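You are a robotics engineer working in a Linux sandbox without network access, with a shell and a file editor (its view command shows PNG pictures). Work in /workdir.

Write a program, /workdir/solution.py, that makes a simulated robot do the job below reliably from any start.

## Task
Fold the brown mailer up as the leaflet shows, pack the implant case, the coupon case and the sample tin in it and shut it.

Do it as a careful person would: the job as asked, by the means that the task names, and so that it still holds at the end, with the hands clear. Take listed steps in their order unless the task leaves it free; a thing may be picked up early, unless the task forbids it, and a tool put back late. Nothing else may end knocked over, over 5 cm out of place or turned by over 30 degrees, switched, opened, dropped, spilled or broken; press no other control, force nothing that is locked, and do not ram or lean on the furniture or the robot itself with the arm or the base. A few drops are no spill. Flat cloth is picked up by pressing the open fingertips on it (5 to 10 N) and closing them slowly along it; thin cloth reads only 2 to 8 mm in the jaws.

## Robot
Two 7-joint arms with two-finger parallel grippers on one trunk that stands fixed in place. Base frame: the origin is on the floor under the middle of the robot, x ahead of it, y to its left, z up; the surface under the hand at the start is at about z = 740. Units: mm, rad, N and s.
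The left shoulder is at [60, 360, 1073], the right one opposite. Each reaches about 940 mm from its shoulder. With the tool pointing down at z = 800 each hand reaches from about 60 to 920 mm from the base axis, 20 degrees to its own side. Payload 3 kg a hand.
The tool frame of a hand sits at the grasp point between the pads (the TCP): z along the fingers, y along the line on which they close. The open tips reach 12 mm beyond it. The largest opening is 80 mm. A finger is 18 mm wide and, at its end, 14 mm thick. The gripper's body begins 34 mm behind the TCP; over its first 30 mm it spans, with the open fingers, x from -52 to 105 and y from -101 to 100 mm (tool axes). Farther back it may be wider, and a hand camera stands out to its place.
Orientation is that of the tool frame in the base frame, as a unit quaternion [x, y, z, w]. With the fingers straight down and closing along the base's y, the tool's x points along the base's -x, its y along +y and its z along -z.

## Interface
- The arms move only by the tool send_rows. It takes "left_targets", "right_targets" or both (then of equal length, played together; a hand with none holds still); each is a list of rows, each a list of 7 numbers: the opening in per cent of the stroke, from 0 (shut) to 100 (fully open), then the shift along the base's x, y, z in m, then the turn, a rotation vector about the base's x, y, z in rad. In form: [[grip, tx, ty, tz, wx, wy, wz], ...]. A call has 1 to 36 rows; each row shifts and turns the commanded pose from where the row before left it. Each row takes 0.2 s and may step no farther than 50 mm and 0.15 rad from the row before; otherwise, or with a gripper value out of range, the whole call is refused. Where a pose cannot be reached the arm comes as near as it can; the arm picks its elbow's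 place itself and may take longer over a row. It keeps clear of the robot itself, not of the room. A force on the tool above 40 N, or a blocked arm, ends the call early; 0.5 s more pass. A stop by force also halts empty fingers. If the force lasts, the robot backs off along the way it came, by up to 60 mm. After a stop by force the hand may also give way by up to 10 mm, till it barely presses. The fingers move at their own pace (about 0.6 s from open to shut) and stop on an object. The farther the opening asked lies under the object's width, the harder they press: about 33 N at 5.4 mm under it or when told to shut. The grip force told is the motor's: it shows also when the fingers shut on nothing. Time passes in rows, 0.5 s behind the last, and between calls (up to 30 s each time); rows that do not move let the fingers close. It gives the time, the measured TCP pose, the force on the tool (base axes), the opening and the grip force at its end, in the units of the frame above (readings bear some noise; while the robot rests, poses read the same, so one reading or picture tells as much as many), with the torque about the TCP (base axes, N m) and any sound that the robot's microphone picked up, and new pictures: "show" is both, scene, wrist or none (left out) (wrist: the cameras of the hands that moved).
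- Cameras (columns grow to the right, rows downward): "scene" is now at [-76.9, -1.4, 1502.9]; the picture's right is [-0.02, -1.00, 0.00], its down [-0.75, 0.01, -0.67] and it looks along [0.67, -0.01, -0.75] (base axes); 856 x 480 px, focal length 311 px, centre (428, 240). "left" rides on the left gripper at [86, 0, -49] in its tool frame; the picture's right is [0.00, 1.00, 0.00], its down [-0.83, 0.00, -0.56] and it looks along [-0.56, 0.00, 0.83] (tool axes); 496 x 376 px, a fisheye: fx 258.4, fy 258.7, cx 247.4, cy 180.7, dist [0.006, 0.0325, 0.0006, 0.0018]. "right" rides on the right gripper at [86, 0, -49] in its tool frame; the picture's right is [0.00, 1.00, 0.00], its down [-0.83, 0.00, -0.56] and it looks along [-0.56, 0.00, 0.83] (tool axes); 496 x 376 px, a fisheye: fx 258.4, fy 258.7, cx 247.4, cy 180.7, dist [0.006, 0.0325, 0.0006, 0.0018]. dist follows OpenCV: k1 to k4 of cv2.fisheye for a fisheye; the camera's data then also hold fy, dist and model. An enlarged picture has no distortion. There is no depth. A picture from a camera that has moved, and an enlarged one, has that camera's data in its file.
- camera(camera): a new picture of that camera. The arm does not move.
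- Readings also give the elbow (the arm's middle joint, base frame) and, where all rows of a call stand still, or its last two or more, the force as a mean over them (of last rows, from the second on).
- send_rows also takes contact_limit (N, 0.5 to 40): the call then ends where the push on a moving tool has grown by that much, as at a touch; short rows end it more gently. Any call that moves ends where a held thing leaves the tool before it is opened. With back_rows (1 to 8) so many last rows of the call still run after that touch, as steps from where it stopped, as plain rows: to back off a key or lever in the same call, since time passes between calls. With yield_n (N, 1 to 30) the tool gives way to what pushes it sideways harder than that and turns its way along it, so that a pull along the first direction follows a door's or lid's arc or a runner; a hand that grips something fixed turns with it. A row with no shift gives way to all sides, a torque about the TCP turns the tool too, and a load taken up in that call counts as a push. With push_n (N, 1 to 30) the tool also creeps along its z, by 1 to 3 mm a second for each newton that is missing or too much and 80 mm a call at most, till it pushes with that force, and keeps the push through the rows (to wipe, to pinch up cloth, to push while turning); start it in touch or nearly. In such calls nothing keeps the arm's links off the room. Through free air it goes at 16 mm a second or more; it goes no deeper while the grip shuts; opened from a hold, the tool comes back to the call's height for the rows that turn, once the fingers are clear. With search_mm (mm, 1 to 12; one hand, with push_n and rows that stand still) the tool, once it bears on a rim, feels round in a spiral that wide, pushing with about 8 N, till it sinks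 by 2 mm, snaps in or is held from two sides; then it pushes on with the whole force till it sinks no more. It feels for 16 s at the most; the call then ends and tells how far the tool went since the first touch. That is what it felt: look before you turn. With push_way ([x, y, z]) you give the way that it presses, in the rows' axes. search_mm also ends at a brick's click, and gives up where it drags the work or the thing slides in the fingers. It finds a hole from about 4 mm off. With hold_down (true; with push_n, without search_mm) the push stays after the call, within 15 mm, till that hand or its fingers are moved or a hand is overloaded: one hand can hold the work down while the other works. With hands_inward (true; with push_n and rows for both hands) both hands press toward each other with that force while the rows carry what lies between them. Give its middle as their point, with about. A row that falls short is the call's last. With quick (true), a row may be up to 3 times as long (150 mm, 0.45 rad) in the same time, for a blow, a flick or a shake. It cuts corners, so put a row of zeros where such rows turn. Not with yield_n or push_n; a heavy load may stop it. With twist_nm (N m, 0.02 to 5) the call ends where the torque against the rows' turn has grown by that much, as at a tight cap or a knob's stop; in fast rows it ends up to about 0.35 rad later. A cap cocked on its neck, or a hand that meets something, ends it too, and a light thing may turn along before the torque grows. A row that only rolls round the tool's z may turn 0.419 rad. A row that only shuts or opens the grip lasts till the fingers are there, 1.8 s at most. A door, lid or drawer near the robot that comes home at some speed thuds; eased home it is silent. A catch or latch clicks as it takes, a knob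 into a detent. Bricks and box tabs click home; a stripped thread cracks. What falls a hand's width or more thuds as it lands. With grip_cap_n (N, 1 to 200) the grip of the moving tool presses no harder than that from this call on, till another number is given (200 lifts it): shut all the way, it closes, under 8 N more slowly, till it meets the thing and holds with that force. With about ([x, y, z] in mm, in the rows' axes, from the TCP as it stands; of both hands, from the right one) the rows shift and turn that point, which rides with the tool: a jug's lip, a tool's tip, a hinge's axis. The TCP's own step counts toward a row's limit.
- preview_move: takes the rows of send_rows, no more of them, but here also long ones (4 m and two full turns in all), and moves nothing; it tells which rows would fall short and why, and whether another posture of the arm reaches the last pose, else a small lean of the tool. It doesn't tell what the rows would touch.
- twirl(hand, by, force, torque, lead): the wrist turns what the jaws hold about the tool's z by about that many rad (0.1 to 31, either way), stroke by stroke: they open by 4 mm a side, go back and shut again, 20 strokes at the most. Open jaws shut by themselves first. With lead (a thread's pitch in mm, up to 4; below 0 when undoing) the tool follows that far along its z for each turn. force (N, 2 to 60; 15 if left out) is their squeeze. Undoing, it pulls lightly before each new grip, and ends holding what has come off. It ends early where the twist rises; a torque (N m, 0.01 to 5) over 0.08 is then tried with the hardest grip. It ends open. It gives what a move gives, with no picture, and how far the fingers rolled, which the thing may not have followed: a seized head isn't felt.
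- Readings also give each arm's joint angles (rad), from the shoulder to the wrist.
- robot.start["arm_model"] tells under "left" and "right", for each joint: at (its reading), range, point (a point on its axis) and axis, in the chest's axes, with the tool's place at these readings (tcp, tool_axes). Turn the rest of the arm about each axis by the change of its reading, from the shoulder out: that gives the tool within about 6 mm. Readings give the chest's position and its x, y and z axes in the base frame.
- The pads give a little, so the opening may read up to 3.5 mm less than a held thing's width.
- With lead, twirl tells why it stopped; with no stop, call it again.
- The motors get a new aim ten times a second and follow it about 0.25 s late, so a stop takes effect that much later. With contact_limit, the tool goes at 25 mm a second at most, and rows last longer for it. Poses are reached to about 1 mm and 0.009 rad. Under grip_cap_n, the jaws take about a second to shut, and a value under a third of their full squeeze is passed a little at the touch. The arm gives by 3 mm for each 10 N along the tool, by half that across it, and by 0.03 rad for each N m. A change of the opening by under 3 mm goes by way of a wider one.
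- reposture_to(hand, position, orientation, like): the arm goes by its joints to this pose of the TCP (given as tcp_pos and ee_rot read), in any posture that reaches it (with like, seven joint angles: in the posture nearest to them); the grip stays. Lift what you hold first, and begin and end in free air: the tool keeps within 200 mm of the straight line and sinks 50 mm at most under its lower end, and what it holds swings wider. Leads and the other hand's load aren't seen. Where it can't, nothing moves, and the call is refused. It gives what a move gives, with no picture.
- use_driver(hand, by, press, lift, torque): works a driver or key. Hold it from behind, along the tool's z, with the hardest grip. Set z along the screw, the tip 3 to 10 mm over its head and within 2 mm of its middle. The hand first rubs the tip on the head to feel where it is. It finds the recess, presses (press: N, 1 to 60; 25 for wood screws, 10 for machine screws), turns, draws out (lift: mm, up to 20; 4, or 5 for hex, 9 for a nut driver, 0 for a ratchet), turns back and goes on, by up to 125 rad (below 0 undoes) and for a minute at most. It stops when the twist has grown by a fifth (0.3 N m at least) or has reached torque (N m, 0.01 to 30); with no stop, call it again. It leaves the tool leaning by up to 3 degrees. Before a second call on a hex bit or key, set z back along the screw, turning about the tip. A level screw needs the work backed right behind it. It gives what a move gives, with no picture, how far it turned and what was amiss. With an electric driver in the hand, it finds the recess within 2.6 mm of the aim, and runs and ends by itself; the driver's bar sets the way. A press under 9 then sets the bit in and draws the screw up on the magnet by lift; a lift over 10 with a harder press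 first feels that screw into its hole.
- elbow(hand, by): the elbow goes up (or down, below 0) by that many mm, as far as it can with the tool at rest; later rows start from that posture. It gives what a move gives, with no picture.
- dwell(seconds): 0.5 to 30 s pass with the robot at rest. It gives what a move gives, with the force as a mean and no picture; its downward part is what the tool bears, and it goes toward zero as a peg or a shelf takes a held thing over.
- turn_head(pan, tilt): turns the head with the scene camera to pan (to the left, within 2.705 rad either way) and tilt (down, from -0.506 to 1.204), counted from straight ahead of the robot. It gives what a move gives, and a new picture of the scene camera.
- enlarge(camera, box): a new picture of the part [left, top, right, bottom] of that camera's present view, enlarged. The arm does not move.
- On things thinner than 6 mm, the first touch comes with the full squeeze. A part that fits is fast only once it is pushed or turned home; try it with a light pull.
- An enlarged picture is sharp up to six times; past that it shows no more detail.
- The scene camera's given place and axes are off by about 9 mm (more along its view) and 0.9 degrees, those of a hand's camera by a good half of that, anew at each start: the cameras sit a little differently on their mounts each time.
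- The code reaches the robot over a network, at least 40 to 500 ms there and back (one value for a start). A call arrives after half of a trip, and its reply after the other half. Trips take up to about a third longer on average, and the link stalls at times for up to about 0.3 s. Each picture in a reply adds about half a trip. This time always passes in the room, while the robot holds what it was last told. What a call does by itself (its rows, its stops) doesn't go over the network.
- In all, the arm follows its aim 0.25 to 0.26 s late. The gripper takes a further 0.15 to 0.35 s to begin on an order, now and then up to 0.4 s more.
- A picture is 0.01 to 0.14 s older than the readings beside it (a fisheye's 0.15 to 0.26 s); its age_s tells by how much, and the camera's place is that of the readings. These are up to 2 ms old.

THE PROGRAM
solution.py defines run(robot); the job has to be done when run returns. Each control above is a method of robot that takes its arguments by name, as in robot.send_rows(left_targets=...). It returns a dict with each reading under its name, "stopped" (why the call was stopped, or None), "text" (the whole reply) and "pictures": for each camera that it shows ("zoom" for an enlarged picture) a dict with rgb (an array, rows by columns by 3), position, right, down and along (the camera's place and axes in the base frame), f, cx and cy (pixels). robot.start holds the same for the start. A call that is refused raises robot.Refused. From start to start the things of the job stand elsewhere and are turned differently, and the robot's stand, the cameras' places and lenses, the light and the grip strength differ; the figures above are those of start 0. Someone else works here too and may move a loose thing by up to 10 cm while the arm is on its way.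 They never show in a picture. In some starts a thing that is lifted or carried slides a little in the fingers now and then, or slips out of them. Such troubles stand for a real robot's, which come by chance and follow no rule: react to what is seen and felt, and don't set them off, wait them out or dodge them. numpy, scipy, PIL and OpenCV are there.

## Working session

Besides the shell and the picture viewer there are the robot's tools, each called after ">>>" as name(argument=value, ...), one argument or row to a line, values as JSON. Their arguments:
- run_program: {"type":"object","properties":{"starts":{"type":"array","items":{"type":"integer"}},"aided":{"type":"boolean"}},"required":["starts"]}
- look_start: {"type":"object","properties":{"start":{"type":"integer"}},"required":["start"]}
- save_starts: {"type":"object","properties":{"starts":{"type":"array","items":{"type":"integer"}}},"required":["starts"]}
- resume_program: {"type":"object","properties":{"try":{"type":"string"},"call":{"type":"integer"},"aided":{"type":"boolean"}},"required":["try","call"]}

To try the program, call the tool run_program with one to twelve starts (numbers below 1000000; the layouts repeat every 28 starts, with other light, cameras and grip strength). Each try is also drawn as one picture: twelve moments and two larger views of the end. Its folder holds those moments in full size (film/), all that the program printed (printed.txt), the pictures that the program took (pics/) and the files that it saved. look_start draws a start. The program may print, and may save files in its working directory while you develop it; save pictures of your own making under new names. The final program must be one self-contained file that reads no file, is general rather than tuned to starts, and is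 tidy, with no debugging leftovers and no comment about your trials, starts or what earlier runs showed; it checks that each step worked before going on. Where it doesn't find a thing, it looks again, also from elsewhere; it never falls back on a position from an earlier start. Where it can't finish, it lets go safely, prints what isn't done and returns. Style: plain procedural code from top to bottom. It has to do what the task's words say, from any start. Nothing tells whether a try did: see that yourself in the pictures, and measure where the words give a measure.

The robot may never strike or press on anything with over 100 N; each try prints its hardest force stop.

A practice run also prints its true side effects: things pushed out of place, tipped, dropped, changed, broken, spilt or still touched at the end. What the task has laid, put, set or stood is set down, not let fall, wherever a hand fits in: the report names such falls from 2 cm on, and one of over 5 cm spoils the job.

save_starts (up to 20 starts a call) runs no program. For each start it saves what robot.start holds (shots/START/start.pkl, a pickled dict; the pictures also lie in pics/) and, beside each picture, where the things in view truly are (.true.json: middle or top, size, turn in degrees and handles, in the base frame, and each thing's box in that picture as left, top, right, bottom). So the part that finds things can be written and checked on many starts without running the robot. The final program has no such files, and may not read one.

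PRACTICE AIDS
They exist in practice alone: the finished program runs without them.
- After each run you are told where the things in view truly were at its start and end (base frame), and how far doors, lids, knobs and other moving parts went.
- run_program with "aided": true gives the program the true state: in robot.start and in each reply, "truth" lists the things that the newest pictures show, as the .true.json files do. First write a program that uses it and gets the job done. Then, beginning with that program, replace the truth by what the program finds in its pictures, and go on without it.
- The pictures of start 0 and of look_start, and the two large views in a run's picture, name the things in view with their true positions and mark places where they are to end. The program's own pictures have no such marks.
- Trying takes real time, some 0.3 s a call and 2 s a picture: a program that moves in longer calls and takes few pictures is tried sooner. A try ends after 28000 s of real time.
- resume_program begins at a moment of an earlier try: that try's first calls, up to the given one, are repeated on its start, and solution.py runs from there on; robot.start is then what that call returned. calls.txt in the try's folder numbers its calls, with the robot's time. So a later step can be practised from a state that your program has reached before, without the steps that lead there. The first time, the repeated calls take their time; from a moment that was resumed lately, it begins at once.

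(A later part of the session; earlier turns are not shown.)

```bash
cd /workdir; cat src/d_steps.py; cat dev/x4.py
```

```text
# ---------------------------------------------------------------- the flat blank

def measure_room():
    rest_both()
    S['scene'] = take('scene', call('turn_head', pan=0, tilt=0.9))
    find_blank(S['scene'])
    pictures = calibrate()
    S['edge'] = find_edge([pictures[0], pictures[2]])
    survey()
    for name in ITEMS:
        if name not in S['items']:
            locate(name)


def box_place():
    return vec(BOX['x'], BOX['y'], BOX['yaw'])


def edge_place():
    """Where the blank lies with its front wall partly over the table's edge."""
    return vec(S['edge'] + 75, np.interp(S['edge'], (280, 400), (-10, 50)), -90)


def work_place():
    """Where both hands reach the mailer well."""
    return vec(max(490, S['edge'] + 90), 0, -90)


def ground_needed(*places):
    """The ground that the card and the fingers beside it cover on the way through these places."""
    flat = card_points({'x': 0, 'y': 0, 'yaw': 0})[::3]
    flat = np.vstack([flat, block((-170, 170), (-95, 95), (0,)), block((-270, 270), (-10, 10), (0,)),
                      block((-200, 200), range(-100, 181, 40), (0,))])
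    return np.vstack([spin('z', yaw).apply(flat) + (x, y, 0) for start, end in zip(places, places[1:])
                      for x, y, yaw in np.linspace(start, end, 12)])


def corner_finger(hand, place, way, gap, height):
    """The shut fingers in the corner between an ear and a side wall of a blank at this place."""
    s, turn = SIDE[hand], spin('z', place[2])
    point = vec(*place[:2], TABLE + TIP + height) + turn.apply([s * (146.4 + gap), -s * way * (66.5 + gap), 0])
    return pose(point, turn * spin('z', -90 - 90 * s) * DOWN, 0)


def push_blank(goal):
    """Push the blank along the table with a fingertip in two opposite corners, until one rides up on it."""
    place, way = box_place(), 1 if BOX['yaw'] > goal[2] else -1
    heights = dict.fromkeys(SIDE, 1.6)

    def skim(places, gap):
        play({hand: paced(4, *(corner_finger(hand, p, way, gap, heights[hand]) for p in places)) for hand in SIDE})
        for hand in SIDE:
            heights[hand] += 0.5 * (1.1 - tip_height(hand))
        return not any(force(hand)[2] > 2.5 and tip_height(hand) > 2.2 for hand in SIDE)

    play({hand: travel(hand, corner_finger(hand, place, way, 8, 9)) for hand in SIDE})
    gripping = all(skim([place], gap) for gap in (8, 8, 8, 2, 2))
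    for _ in range(4):
        error = goal - box_place()
        if not gripping or np.all(np.abs(error) < (4, 12, 2.5)):
            break
        count = int(max(np.linalg.norm(error[:2]) / 4, abs(error[2]) / 1.5)) + 1
        for steps in np.array_split(np.full((count, 3), error / count), (count + 11) // 12):
            gripping = skim(place + steps.cumsum(0), 2)
            place = place + steps.sum(0)
            BOX.update(zip(('x', 'y', 'yaw'), box_place() + steps.sum(0)))
            if not gripping:
                break
        else:
            look()
    play({hand: [corner_finger(hand, place, way, gap, z) for gap, z in ((2, 4), (3, 8), (4, 14))] for hand in SIDE})


def slide_to_edge():
    for _ in range(5):
        rest_both()
        look()
        if np.all(np.abs(edge_place() - box_place()) < (7, 25, 4)):
            return
        make_room(ground_needed(box_place(), edge_place(), work_place()))
        push_blank(edge_place())
    raise Trouble("the blank is not at the table's edge")


def start_back_wall():
    """Tip the blank over the table's edge, get a finger under its far end and bend the back crease."""
    if BOX['back'] + BOX['lid'] > 12:
        return
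    slide_to_edge()
    u, brink = -25, in_box(vec(S['edge'], BOX['y'], TABLE))[1]
    lever = brink + 111

    def presser(lean, tilt, above=0):
        point = (u, brink - lever * cos(tilt), 3 + above - lever * sin(tilt))
        return opened(pad_at(point, tool(0, 0, -lean), (0, -1), 0, 108), 80)

    def lifter(point, lean, depth):
        return pad_at(point, tool(180, 0, lean), (0, 1), depth)

    play({'left': travel('left', lifter((u, 290, 12), 12, 0)), 'right': travel('right', presser(16, 0, 7))})
    move('right', [presser(16, tilt) for tilt in (-4, 0, 3, 6, 9, 12, 14)])
    move('left', paced(2.5, lifter((u, 273, 12), 12, 0)))
    move('right', [presser(*step) for step in ((12, 13), (8, 10), (5, 7), (2, 3), (0, 0), (-1.5, -3))])
    hold_down('right', 20, touching=True)
    S['holds']['right'] = 'front edge'
    radius, first = np.hypot(225.7, 30.1), np.degrees(np.arctan2(30.1, 225.7))

    def rim(angle, extra=0):
        reach = radius - min(4, (angle - first) / 4) + extra
        return vec(u, 51.5 + reach * cos(angle), 1.5 + reach * sin(angle))

    move('left', [lifter(rim(angle), 12, 20) for angle in np.arange(first + 2, 30, 2.5)]
         + [lifter(rim(angle), 12 * (65 - angle) / 35, 20) for angle in range(30, 66, 5)])
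    move('left', paced(15, lifter(rim(45) + (0, 8, 0), 0, 20), lifter(rim(30) + (0, 12, 10), 0, 0),
                       lifter(rim(30) + (0, 12, 80), 0, 0)))
    rest('left')
    look({'back': 16, 'lid': 4})
    require(BOX['back'] + BOX['lid'] > 12, 'the back wall has not begun to rise')


# ---------------------------------------------------------------- the front and back walls

def pin_flap(hand, u, newtons, lean):
    """Hold the mailer down by the side flap that lies flat under this hand."""
    if S['holds'][hand] != ('flap', u):
        spot = tips_at((SIDE[hand] * u, 0, 8), side_tool(hand, lean), 60)
        move(hand, travel(hand, shifted(spot, z=22)) + paced(10, spot))
        hold_down(hand, newtons)
        S['holds'][hand] = ('flap', u)
        rest(OTHER[hand])
        look()


def fold_front_wall():
    """Raise the front wall by its overhanging edge and press it far enough over to make it stand."""
    pin_flap('right', 154, 25, 22)

    def pad(angle, radius, depth, off=0):
        point = vec(48, -51.5 - radius * cos(angle) - off * sin(angle), 1.5 + radius * sin(angle) - off * cos(angle))
        return pad_at(point, tool(180, np.interp(angle, (6, 48), (-6, -14)), -22), (0, -1), depth)

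    move('left', travel('left', shifted(pad(0, 83, 22), z=30), 110) + paced(8, pad(0, 81, 22), pad(0, 71, 22)))
    move('left', [pad(angle, 71 - min(3, angle / 12), 22) for angle in range(3, 43, 3)])
    move('left', [pad(angle, 69, 20) for angle in range(48, 111, 6)] + [pad(angle, 54, 0, 1.5) for angle in range(114, 145, 6)])
    for angle in range(148, 171, 2):
        move('left', [pad(angle, 54, 0, 1.5)] * 2)
        pressed = np.linalg.norm(force('left')) > 18.5
        if pressed:
            break
    clear = shifted(pad(85, 54, 0, 1.5), z=22)
    move('left', [pad(back, 54, 0, 1.5) for back in range(angle - 10, 80, -10)] + paced(25, clear, shifted(clear, u=-110, z=30)))
    rest('left')
    look({'front': 86})
    require(pressed and BOX['front'] > 70, 'the front wall does not stand')


def raise_back_wall():
    """Swing the back wall and the lid up by the tuck flap's edge, until a hand can get astride the lid."""
    def pad(angle, radius):
        point = (15, 51.5 + radius * cos(angle), 1.5 + radius * sin(angle))
        return pad_at(point, tool(180, -5, 12 * min(1, (90 - angle) / 40)), (0, 1), np.interp(angle, (50, 100), (24, 34)))

    pin_flap('right', 154, 25, 22)
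    for top in (102, 116, 126):
        _, v, z = on_panel('tuck', 0, 282, BOX) - (0, 51.5, 1.5)
        first, radius = np.degrees(np.arctan2(z, v)), np.hypot(v, z)
        move('left', travel('left', pad(first, radius + 14), 40))
        move('left', [pad(first, radius + 8), pad(first, radius + 3)]
             + [pad(angle, radius + 0.5 - min(3, (angle - first) / 5)) for angle in np.arange(first + 3, top + 1, 4)])
        move('left', [pad(angle, 229) for angle in range(top - 6, 44, -7)] + [pad(44, 245)])
        rest('left')
        look({'back': BOX['back'] + 15, 'lid': BOX['lid'] + 3})
        if clearance(lid_corner(BOX['back'], BOX['lid'])) > 14:
            return
    raise Trouble('the back wall has not risen')


def astride(angles, point, azimuth, flip, opening=None):
    """A hand in the lid's plane, its fingertips at a point of the flat blank, its wrist toward an azimuth."""
    rotation, shift = frames(angles)['lid']
    along, closing = -vec(cos(azimuth), sin(azimuth), 0), vec(0, 0, flip)
    axes = Rot.from_matrix(rotation @ np.c_[np.cross(closing, along), closing, along])
    return tips_at(rotation @ point + shift, heading() * axes, opening)


def lid_corner(back, lid, along=0):
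    """A hand astride the lid's left corner, so many mm along from the wing toward the tuck flap."""
    return astride({'back': back, 'lid': lid}, vec(-75.6 + along * sin(140), 197.1 - along * cos(140), 1.5), 140, -1)


def pinch_lid(along=0):
    corner = lid_corner(BOX['back'], BOX['lid'], along)
    require(clearance(corner) > 5 and BOX['back'] + BOX['lid'] < 105, 'the lid is not where a hand can take it')
    move('left', travel('left', opened(drawn_back(corner, 110), 80)) + paced(20, corner))
    grip('left', 0, 5)
    require(1.5 < width('left') < 5, 'the lid is not in the fingers')


def release_lid():
    grip('left', 48)
    move('left', paced(20, drawn_back(here('left'), 100)))


def fold_back_wall():
    """Fold the back wall well over, with the lid bent away from it so that its weight is off the wall."""
    pin_flap('right', 154, 25, 22)
    pinch_lid()
    stops = np.array([(BOX['back'], BOX['lid']), (58, -26), (75, -48), (110, -80),
                      (135, -100), (144, -106), (87, -60)])
    for start, end in zip(stops, stops[1:]):
        count = int(np.abs(end - start).max() / 3.5) + 3
        move('left', [lid_corner(*angles) for angles in np.linspace(start, end, count)[1:]])
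    release_lid()
    rest('left')
    look({'back': 60, 'lid': -50})
    require(BOX['back'] > 50 and BOX['lid'] < -38, 'the back wall does not stand')


def over_front(hand, u, outer, inner, height=38, opening=None):
    """The jaws across the front wall, with the pads at these two values of v."""
    return tips_at((SIDE[hand] * u, (outer + inner) / 2, height), side_tool(hand), inner - outer if opening is None else opening)


def pinch_front(hand, u=62):
    """Hold the mailer by its front wall. On the way down the palm rights a mailer that has tipped backward."""
    if S['holds'][hand] != ('front', u):
        high, middle, low = (over_front(hand, u, -80, -8, height) for height in (110, 55, LOWEST))
        move(hand, travel(hand, high) + paced(20, middle) + paced(7, low))
        move(hand, [over_front(hand, u, -53, -50, LOWEST, opening) for opening in (32, 32, 16, 0, 0, 0, 0)])
        require(1.5 < width(hand) < 5, 'the front wall is not in the fingers')
        S['holds'][hand] = ('front', u)


def slide_to(goal):
    pinch_front('left', 35)
    rest('right')
    BOX.update(zip(('x', 'y', 'yaw'), goal))
    move('left', paced(8, over_front('left', 35, -53, -50, LOWEST, 0)))
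    rest('left')
    look()
    require(np.all(np.abs(goal - box_place()) < (15, 15, 5)), 'the mailer is not at its place')


def slide_to_work_place():
    make_room(ground_needed(box_place(), work_place()))
    slide_to(work_place())


# ---------------------------------------------------------------- the ears

def ear_fingers(hand, end, u, v, stop, height):
    """The outer finger at (u, v) sweeps an ear, while the inner one at v = stop props its wall."""
    s, angle = SIDE[hand], np.degrees(np.arcsin((v - stop) / 94))
    return tips_at((s * (u - 47 * cos(angle)), end * (v + stop) / 2, height), tool(-90 + s * end * angle), 80)


EAR_SWEEP = [(131, 80, 48, 36), (128, 60, 48, 38), (124, 38, 48, 38), (110, 22, 48, 38), (92, 20, 46, 38), (78, 28, 44, 38)]
EAR_RETREAT = [(84, 24, 38, 40), (104, 16, 34, 44), (124, 20, 30, 50)]


def sweep_ear(hand, end, stops):
    path = [ear_fingers(hand, end, *stop) for stop in stops]
    retreat = [ear_fingers(hand, end, *stop) for stop in EAR_RETREAT]
    move(hand, travel(hand, shifted(path[0], z=80)) + paced(20, path[0]))
    move(hand, paced(6, *path[1:]))
    move(hand, paced(10, *retreat) + paced(20, shifted(retreat[-1], z=76)))


def fold_back_ear(hand):
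    pin_flap(OTHER[hand], 195, 20, 6)
    sweep_ear(hand, 1, [(162, 101, 39, 50), (162, 101, 66, 34), (134, 101, 66, 34), *EAR_SWEEP, (69, 38, 44, 38)])
    rest(hand)
    look({f'{hand} back ear': 71, 'back': 56})
    require(BOX[f'{hand} back ear'] > 50, f'the {hand} back ear is not folded in')


def fold_front_ear(hand):
    """Sweep the ear in, then pinch it flat against the front wall so that it stays square."""
    pin_flap(OTHER[hand], 195, 20, 6)
    sweep_ear(hand, -1, [(131, 97, 30, 36), (131, 92, 42, 36), *EAR_SWEEP])
    move(hand, paced(20, over_front(hand, 122, -82, -28, 130), over_front(hand, 122, -82, -28)))
    move(hand, paced(6, over_front(hand, 62, -82, -28)))
    move(hand, [over_front(hand, 62, -55 - 27 * k, -48 + 20 * k) for k in (0.8, 0.6, 0.4, 0.2, 0.1)]
         + [over_front(hand, 62, -53, -46, opening=0)] * 4)
    caught = 4.2 < width(hand) < 12
    move(hand, [over_front(hand, 62, -53.5, v) for v in (-44, -44, -40, -32, -24, -16, -8, 0, 8, 8)]
         + paced(20, over_front(hand, 62, -62, 8), over_front(hand, 62, -62, 8, 130)))
    rest(hand)
    look({f'{hand} front ear': 97})
    require(caught, f'the {hand} front ear is not folded in')


# ---------------------------------------------------------------- the side walls

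def start_side_wall(hand):
    """Tilt the mailer by its front wall, get a finger under the side flap's end and swing the flap up."""
    s, holder = SIDE[hand], OTHER[hand]
    rest(hand)
    if S['holds'][holder] != ('front', 62):
        rest(holder)
        look()
    make_room([world(s * u, 0, 0) for u in range(200, 271, 10)])
    pinch_front(holder)
    held = here(holder)

    def tilted(angle):
        return swung(held, (-s * 93.5, 0, 0), (0, -s, 0), angle)

    def pad(angle, radius, opening=80):
        point = (s * (93.5 + radius * cos(angle)), 0, 1.5 + radius * sin(angle))
        return pad_at(point, tool(-90, s * 15 * min(1, (90 - angle) / 40)), (s, 0), 22, opening)

    move(hand, travel(hand, shifted(pad(16, 165), z=110)))
    move(holder, [tilted(angle) for angle in (2, 4, 6, 8, 10)])
    move(hand, paced(20, pad(16, 165)))
    move(hand, paced(4, pad(18, 152), pad(20, 146)))
    play({hand: [pad(angle, 145) for angle in np.linspace(22, 40, 8)], holder: [tilted(angle) for angle in np.linspace(9, 0, 8)]})
    move(hand, [pad(angle, 143, opening) for angle, opening in np.linspace((44, 76), (85, 30), 10)])
    move(hand, [pad(angle, 143, 30) for angle in np.linspace(80, 36, 7)])
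    rest(hand)
    look({f'{hand} wall': 35})
    require(BOX[f'{hand} wall'] > 25, f'the {hand} wall has not begun to rise')


def across_side(hand, inner, height, span, v, lean):
    """The jaws across a side wall, the inner pad at u = inner."""
    return tips_at((SIDE[hand] * (inner + span / 2), v, height), tool(-90, 0, lean), span)


def stand_side_wall(hand, v, lean):
    """Push the side flap upright with the inner finger's back."""
    def at(angle):
        return across_side(hand, 109.5 + 145 * cos(angle), 145 * sin(angle) - 16.5, 46, v, lean)

    first = BOX[f'{hand} wall'] - 8
    later = [at(92), across_side(hand, 50, 70, 46, v, lean)]
    move(hand, travel(hand, shifted(at(first), z=75), later=later) + paced(20, at(first)))
    move(hand, [at(angle) for angle in np.linspace(first, 92, 17)])


def roll_side_wall(hand, v, lean):
    """Bend the flap over the ears and stroke its end down inside the mailer."""
    def over(angle, radius):
        return across_side(hand, 104 - radius * sin(angle) + 5 * cos(angle), 70 + radius * cos(angle) + 4 * sin(angle), 46, v, lean)

    def down(angle, radius):
        inner = 86.7 - radius * cos(angle) - 1.5 * sin(angle)
        return across_side(hand, inner, 70.5 - radius * sin(angle) + 1.5 * cos(angle), 95.5 - inner, v, lean)

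    move(hand, [over(angle, 55) for angle in range(5, 46, 7)] + [over(angle, 52) for angle in range(50, 91, 8)])
    move(hand, [down(angle, 36) for angle in range(0, 41, 8)] + [down(angle, 44) for angle in range(46, 65, 6)])
    ease(OTHER[hand], 2)


def latch_side_wall(hand, v, lean):
    """Squeeze the two layers together on the rise, then drag the inner one down till its tab clicks home."""
    def jaws(height, span, opening=None):
        return opened(across_side(hand, 95.2 - span, height, span, v, lean), opening or span)

    clicked = False
    for extra in (0, 2, 4, 5, 5, 5, 5, 5):
        move(hand, [jaws(z + extra, span) for z, span in ((30, 29), (30, 26), (31, 23), (32, 20), (33.5, 17), (35, 14), (36.5, 11))]
             + [jaws(z + extra, 9, 7) for z in (38, 39, 40, 40, 40)])
        for z in (34, 30, 26, 22, 19) if width(hand) < 10.5 else ():
            clicked = 'click' in move(hand, [jaws(z + extra, 9, 7)] * 3)['text']
            if clicked or force(hand)[2] > 24:
                break
        move(hand, [jaws(32 + extra, 9, 7)] * 2 + [jaws(32 + extra, 29)] * 3)
        if clicked:
            break
    move(hand, lifted(hand, 110))
    return clicked


def latched(hand):
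    return {f'{hand} wall': 90, f'{hand} strip': 81, f'{hand} inner wall': 99, f'{hand} front ear': 90, f'{hand} back ear': 90}


def back_ear_grip(back):
    point = on_panel('right back ear', 121, 101.5, {'back': back, 'right back ear': 90})
    return pose(world(*point), tool(-90, 0, 96 - back))


def lock_left_wall():
    """The right hand holds the back wall up by its ear while the left hand rolls the left wall over."""
    pinch_front('left')
    ear = back_ear_grip(BOX['back'])
    move('right', travel('right', opened(shifted(ear, u=6, z=75), 48)) + paced(15, shifted(ear, u=6)))
    move('right', paced(3, opened(ear, 16)) + [opened(ear, 0)] * 4)
    require(1.5 < width('right') < 5, 'the back ear is not in the fingers')
    move('right', [back_ear_grip(back) for back in np.linspace(BOX['back'], 68, 12)])
    S['holds']['right'] = 'back ear'
    rest('left')
    hold_down('right', 8, touching=True)
    look({'back': 66, 'right back ear': 89})
    stand_side_wall('left', -28, -10)
    held = here('right')
    move('right', [swung(held, (0, 51.5, 1.5), (1, 0, 0), angle) for angle in np.linspace(2, 23, 8)])
    hold_down('right', 12, touching=True)
    roll_side_wall('left', -28, -10)
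    clicked = latch_side_wall('left', -31, -6)
    rest_both()
    look({**latched('left'), 'back': 88, 'right back ear': 80})
    require(clicked and BOX['left wall'] > 80, 'the left wall is not locked')


def press_top(hand, newtons, u, lean):
    spot = tips_at((SIDE[hand] * u, 0, 80), side_tool(hand, lean), 48)
    move(hand, travel(hand, shifted(spot, z=20)) + paced(10, spot))
    hold_down(hand, newtons)
    S['holds'][hand] = 'top'


def lock_right_wall():
    press_top('left', 10, 84, 28)
    stand_side_wall('right', 0, 0)
    roll_side_wall('right', 0, 0)
    clicked = latch_side_wall('right', 0, 0)
    rest_both()
    look(latched('right'))
    require(clicked and BOX['right wall'] > 80, 'the right wall is not locked')


def seat_side_wall(hand):
    """Press the wall's top flat, which drives the tab fully into its slot."""
    press_top(hand, 20, 80, 0)
    height = tip_height(hand)
    rest(hand)
    look({f'{hand} strip': 94, f'{hand} inner wall': 85})
    require(68 < height < 74, f'the {hand} wall is not seated')


# ---------------------------------------------------------------- packing and shutting

def is_inside(place):
    return place is not None and np.all(np.abs(in_box(vec(*place[:2], 0))[:2]) < (70, 35))


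def shows_inside(hand, name):
    """Look down into the mailer for a thing, on its floor or on the other things."""
    picture = hand_view(hand, travel(hand, tips_at((0, 45, 150), tool(-90))))
    rest(hand)
    return any(is_inside(find_item(picture, name, world(0, 0, 0)[:2], 130, floor)) for floor in (3, 21, 38))


def put_in(name, u):
    """Put a thing into the mailer at u, as low as the hand's body allows. The mailer makes way for the hand."""
    if 'mailer' in hemmed_in_by(name):
        slide_to(box_place() + (0, SIDE[hand_for(name)] * 70, 0))
    hand, rotation = pick(name, ground_needed(box_place(), box_place())), tool(-90)
    carry_low(name, world(SIDE[hand] * 270, 4, 0), BOX['yaw'] + 90)
    carry(name, paced(25, tips_at((SIDE[hand] * 215, 4, 100), rotation), tips_at((u, 4, 100), rotation)))
    carry(name, paced(15, tips_at((u, 4, 52), rotation)))
    set_down(hand, tips_at((u, 4, LOWEST - 0.5), rotation), 10)
    require(shows_inside(hand, name), f'the {name} is not in the mailer')


def pack(name, u):
    rest_both()
    look()
    on_table = name in survey() and not is_inside(S['items'][name])
    if on_table or not shows_inside('left', name):
        put_in(name, u)
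    S['packed'].append(name)


LID_TILT = 28           # the lid's tilt from upright at which its wings have entered the mailer
TUCK_SPAN = 45          # the opening that holds the tuck flap bent against the lid


def lid_at(elevation):
    return {'back': 87, 'lid': elevation - 87}


def beside_wing(hand, u, ahead, span=56, opening=None):
    """The jaws astride the upright lid from the side, the front pad this far ahead of the lid's middle."""
    s = SIDE[hand]
    return astride(lid_at(90), vec(s * u, 180.5, 1.5 + ahead - span / 2), 90 - s * 75, -s, span if opening is None else opening)


def with_lid(p, angle=LID_TILT):
    """A pose that has gone along with the upright lid as it tilts forward."""
    return swung(p, on_panel('lid', 0, 120.5, lid_at(90)), (1, 0, 0), angle)


def on_right_wall(u, z):
    """The right hand nearly level, so that its fingers bear on the wall's top outside the lid's way."""
    return tips_at((u, -8, z), tool(180, 80), 48)


def stroke_wing(hand):
    """Stroke a wing forward and in, until it is a little past square."""
    later = [beside_wing(hand, 70, 26), with_lid(beside_wing(hand, 70, 26))] + [on_right_wall(88, 81)] * (hand == 'right')
    move(hand, travel(hand, beside_wing(hand, 175, -34), later=later) + paced(20, beside_wing(hand, 120, -34)))
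    move(hand, [beside_wing(hand, 82 + 40 * cos(angle), 40 * sin(angle) - 14) for angle in range(-20, 91, 8)]
         + [beside_wing(hand, 78, 26)] * 2)
    require(abs(force(hand)[0]) < 8, f'the {hand} wing did not give')


def leave_wing(hand, u):
    """Draw the hand off sideways from the tilted lid."""
    move(hand, [with_lid(beside_wing(hand, u + out, 27)) for out in (0, 0, 6, 14, 28, 50, 80, 110)])


def fold_wings():
    """Stand the lid up, pinch the right wing flat against it, and guide the left wing into the mailer.

    The left wing is bent no more than it needs, since its spring helps to keep the lid down.
    """
    require(BOX['left wing'] < 20, 'the wings are in the way of a new hold on the lid')
    rest_both()
    look({'lid': BOX['lid'], 'right wing': BOX['right wing']})
    pinch_lid(13)
    move('left', [lid_corner(*angles, 13) for angles in np.linspace((BOX['back'], BOX['lid']), (87, 3), 16)])
    BOX.update({'lid': -10, 'right wing': 30})
    S['holds']['left'] = 'lid'
    stroke_wing('right')
    move('right', [beside_wing('right', u, 26) for u in (73, 68, 63, 58)]
         + [beside_wing('right', 58, 1.5 + gap / 2, gap) for gap in (48, 36, 24, 16)] + [beside_wing('right', 58, 4.5, 6, 0)] * 4)
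    require(4 < width('right') < 9, 'the right wing is not folded')
    BOX['right wing'] = 103
    S['holds'].update(left=None, right='lid')
    release_lid()
    BOX['left wing'] = 60
    stroke_wing('left')
    play({hand: [with_lid(here(hand), angle) for angle in np.linspace(3, LID_TILT, 10)] for hand in SIDE})
    leave_wing('left', 78)


def round_tuck(elevation, fold, lean):
    """One fingertip on the bent tuck flap and the other one on the lid."""
    depth = (TUCK_SPAN - 3) * sin(elevation - lean) / sin(fold)
    front = on_panel('tuck', -5, 220 + depth, {**lid_at(elevation), 'tuck': fold}, 0)
    return pad_at(front, tool(180, 0, -lean), (0, -1), 0, TUCK_SPAN)


def on_lid(elevation, lean):
    return pad_at(on_panel('lid', -5, 187, lid_at(elevation), 0), tool(180, 0, -lean), (0, 1), 0, TUCK_SPAN)


def bend_tuck():
    """Bend the tuck flap of the tilted lid forward and keep it between the left hand's fingers."""
    crease = on_panel('lid', -5, 220, lid_at(90))

    def behind(fold):
        point = crease + 44 * vec(0, cos(90 + fold), sin(90 + fold))
        return with_lid(tips_at(point + (0, 22 + 14 * np.clip((95 - fold) / 15, 0, 1), 0), tool(180), TUCK_SPAN))

    move('left', travel('left', drawn_back(behind(-25), 45), 90, [behind(90), on_lid(180, -4)]) + paced(20, behind(-25)))
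    move('left', [behind(fold) for fold in range(-15, 100, 8)]
         + [round_tuck(90 + LID_TILT, fold, lean) for fold, lean in ((104, 27), (106, 22), (104, 16), (98, 12), (92, 10))])


def tuck_in():
    """The right hand goes from the wing to hold the mailer down, and the left one leads the tuck flap in."""
    bend_tuck()
    move('right', [opened(here('right'), 56)] * 2)
    leave_wing('right', 58)
    move('right', paced(20, on_right_wall(140, 92)) + paced(10, on_right_wall(88, 90), on_right_wall(88, 85)))
    hold_down('right', 10)
    S['holds']['right'] = 'top'
    move('left', [round_tuck(elevation, np.interp(elevation, (118, 136), (96, 119)), np.interp(elevation, (118, 150), (10, 20)))
                  for elevation in range(120, 151, 3)])
    move('left', [on_lid(elevation, min(19, 173 - elevation)) for elevation in range(153, 178, 3)])
    move('left', [on_lid(180, -4)] * 6)


def square_front_wall():
    """The tuck flap has pushed the front wall outward on its way in; push it back."""
    before = tips_at((-30, -88, 57), tool(180, 0, -20), 0)
    move('left', paced(5, shifted(here('left'), z=10)) + paced(15, shifted(before, z=45), before))
    move('left', paced(4, shifted(before, v=12)))
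    move('left', [here('left')] * 25, push_n=4, push_way=heading().apply([0, 1, 0]).tolist())
    move('left', paced(8, before))


def lid_is_down():
    """With the hands clear of it, look from the side for card where a lid that has sprung up would be."""
    rest_both()
    look({**lid_at(179), 'tuck': 87, 'left wing': 90})
    picture = hand_view('left', travel('left', tips_at((-230, 0, 105), side_tool('left', 20), 80)))
    covered, card = hidden(picture), brownness(picture) > 0
    rest('left')
    shut, ajar = (silhouette(card_pixels(picture, {**BOX, **lid_at(elevation)}), card.shape) for elevation in (172, 160))
    return card[(ajar > 0) & (cv2.dilate(shut, np.ones((3, 3), np.uint8)) == 0) & ~covered].mean() < 0.25


def shut_lid():
    fold_wings()
    tuck_in()
    square_front_wall()
    require(lid_is_down(), 'the lid has sprung up')
def spy2(tag):
    close_up(card_points(BOX), 60); out=[]
    for t in D['truth']:
        if 'now' in t and any(k in t['name'] for k in ('lid','tuck','front wall','back wall')): out.append('%s=%.1f'%(short(NAMES[t['name'].replace('brown mailer ','')]),t['now']))
        if t['name']=='brown mailer': out.append('box%s yaw%.0f'%(in_box(vec(*t['centre']))[:2],t['yaw']-BOX['yaw']))
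    log('   SPY',tag,*out)
def after(name):
    f=globals()[name]
    def g(*a):
        r=f(*a); spy2('%s %s -> %s %s'%(name,a,r,'%.2f/%d'%D['share'] if r else '')); return r
    globals()[name]=g
for _n in ('stroke_wing','leave_wing','bend_tuck','tuck_in','square_front_wall','lid_is_down'): after(_n)
```

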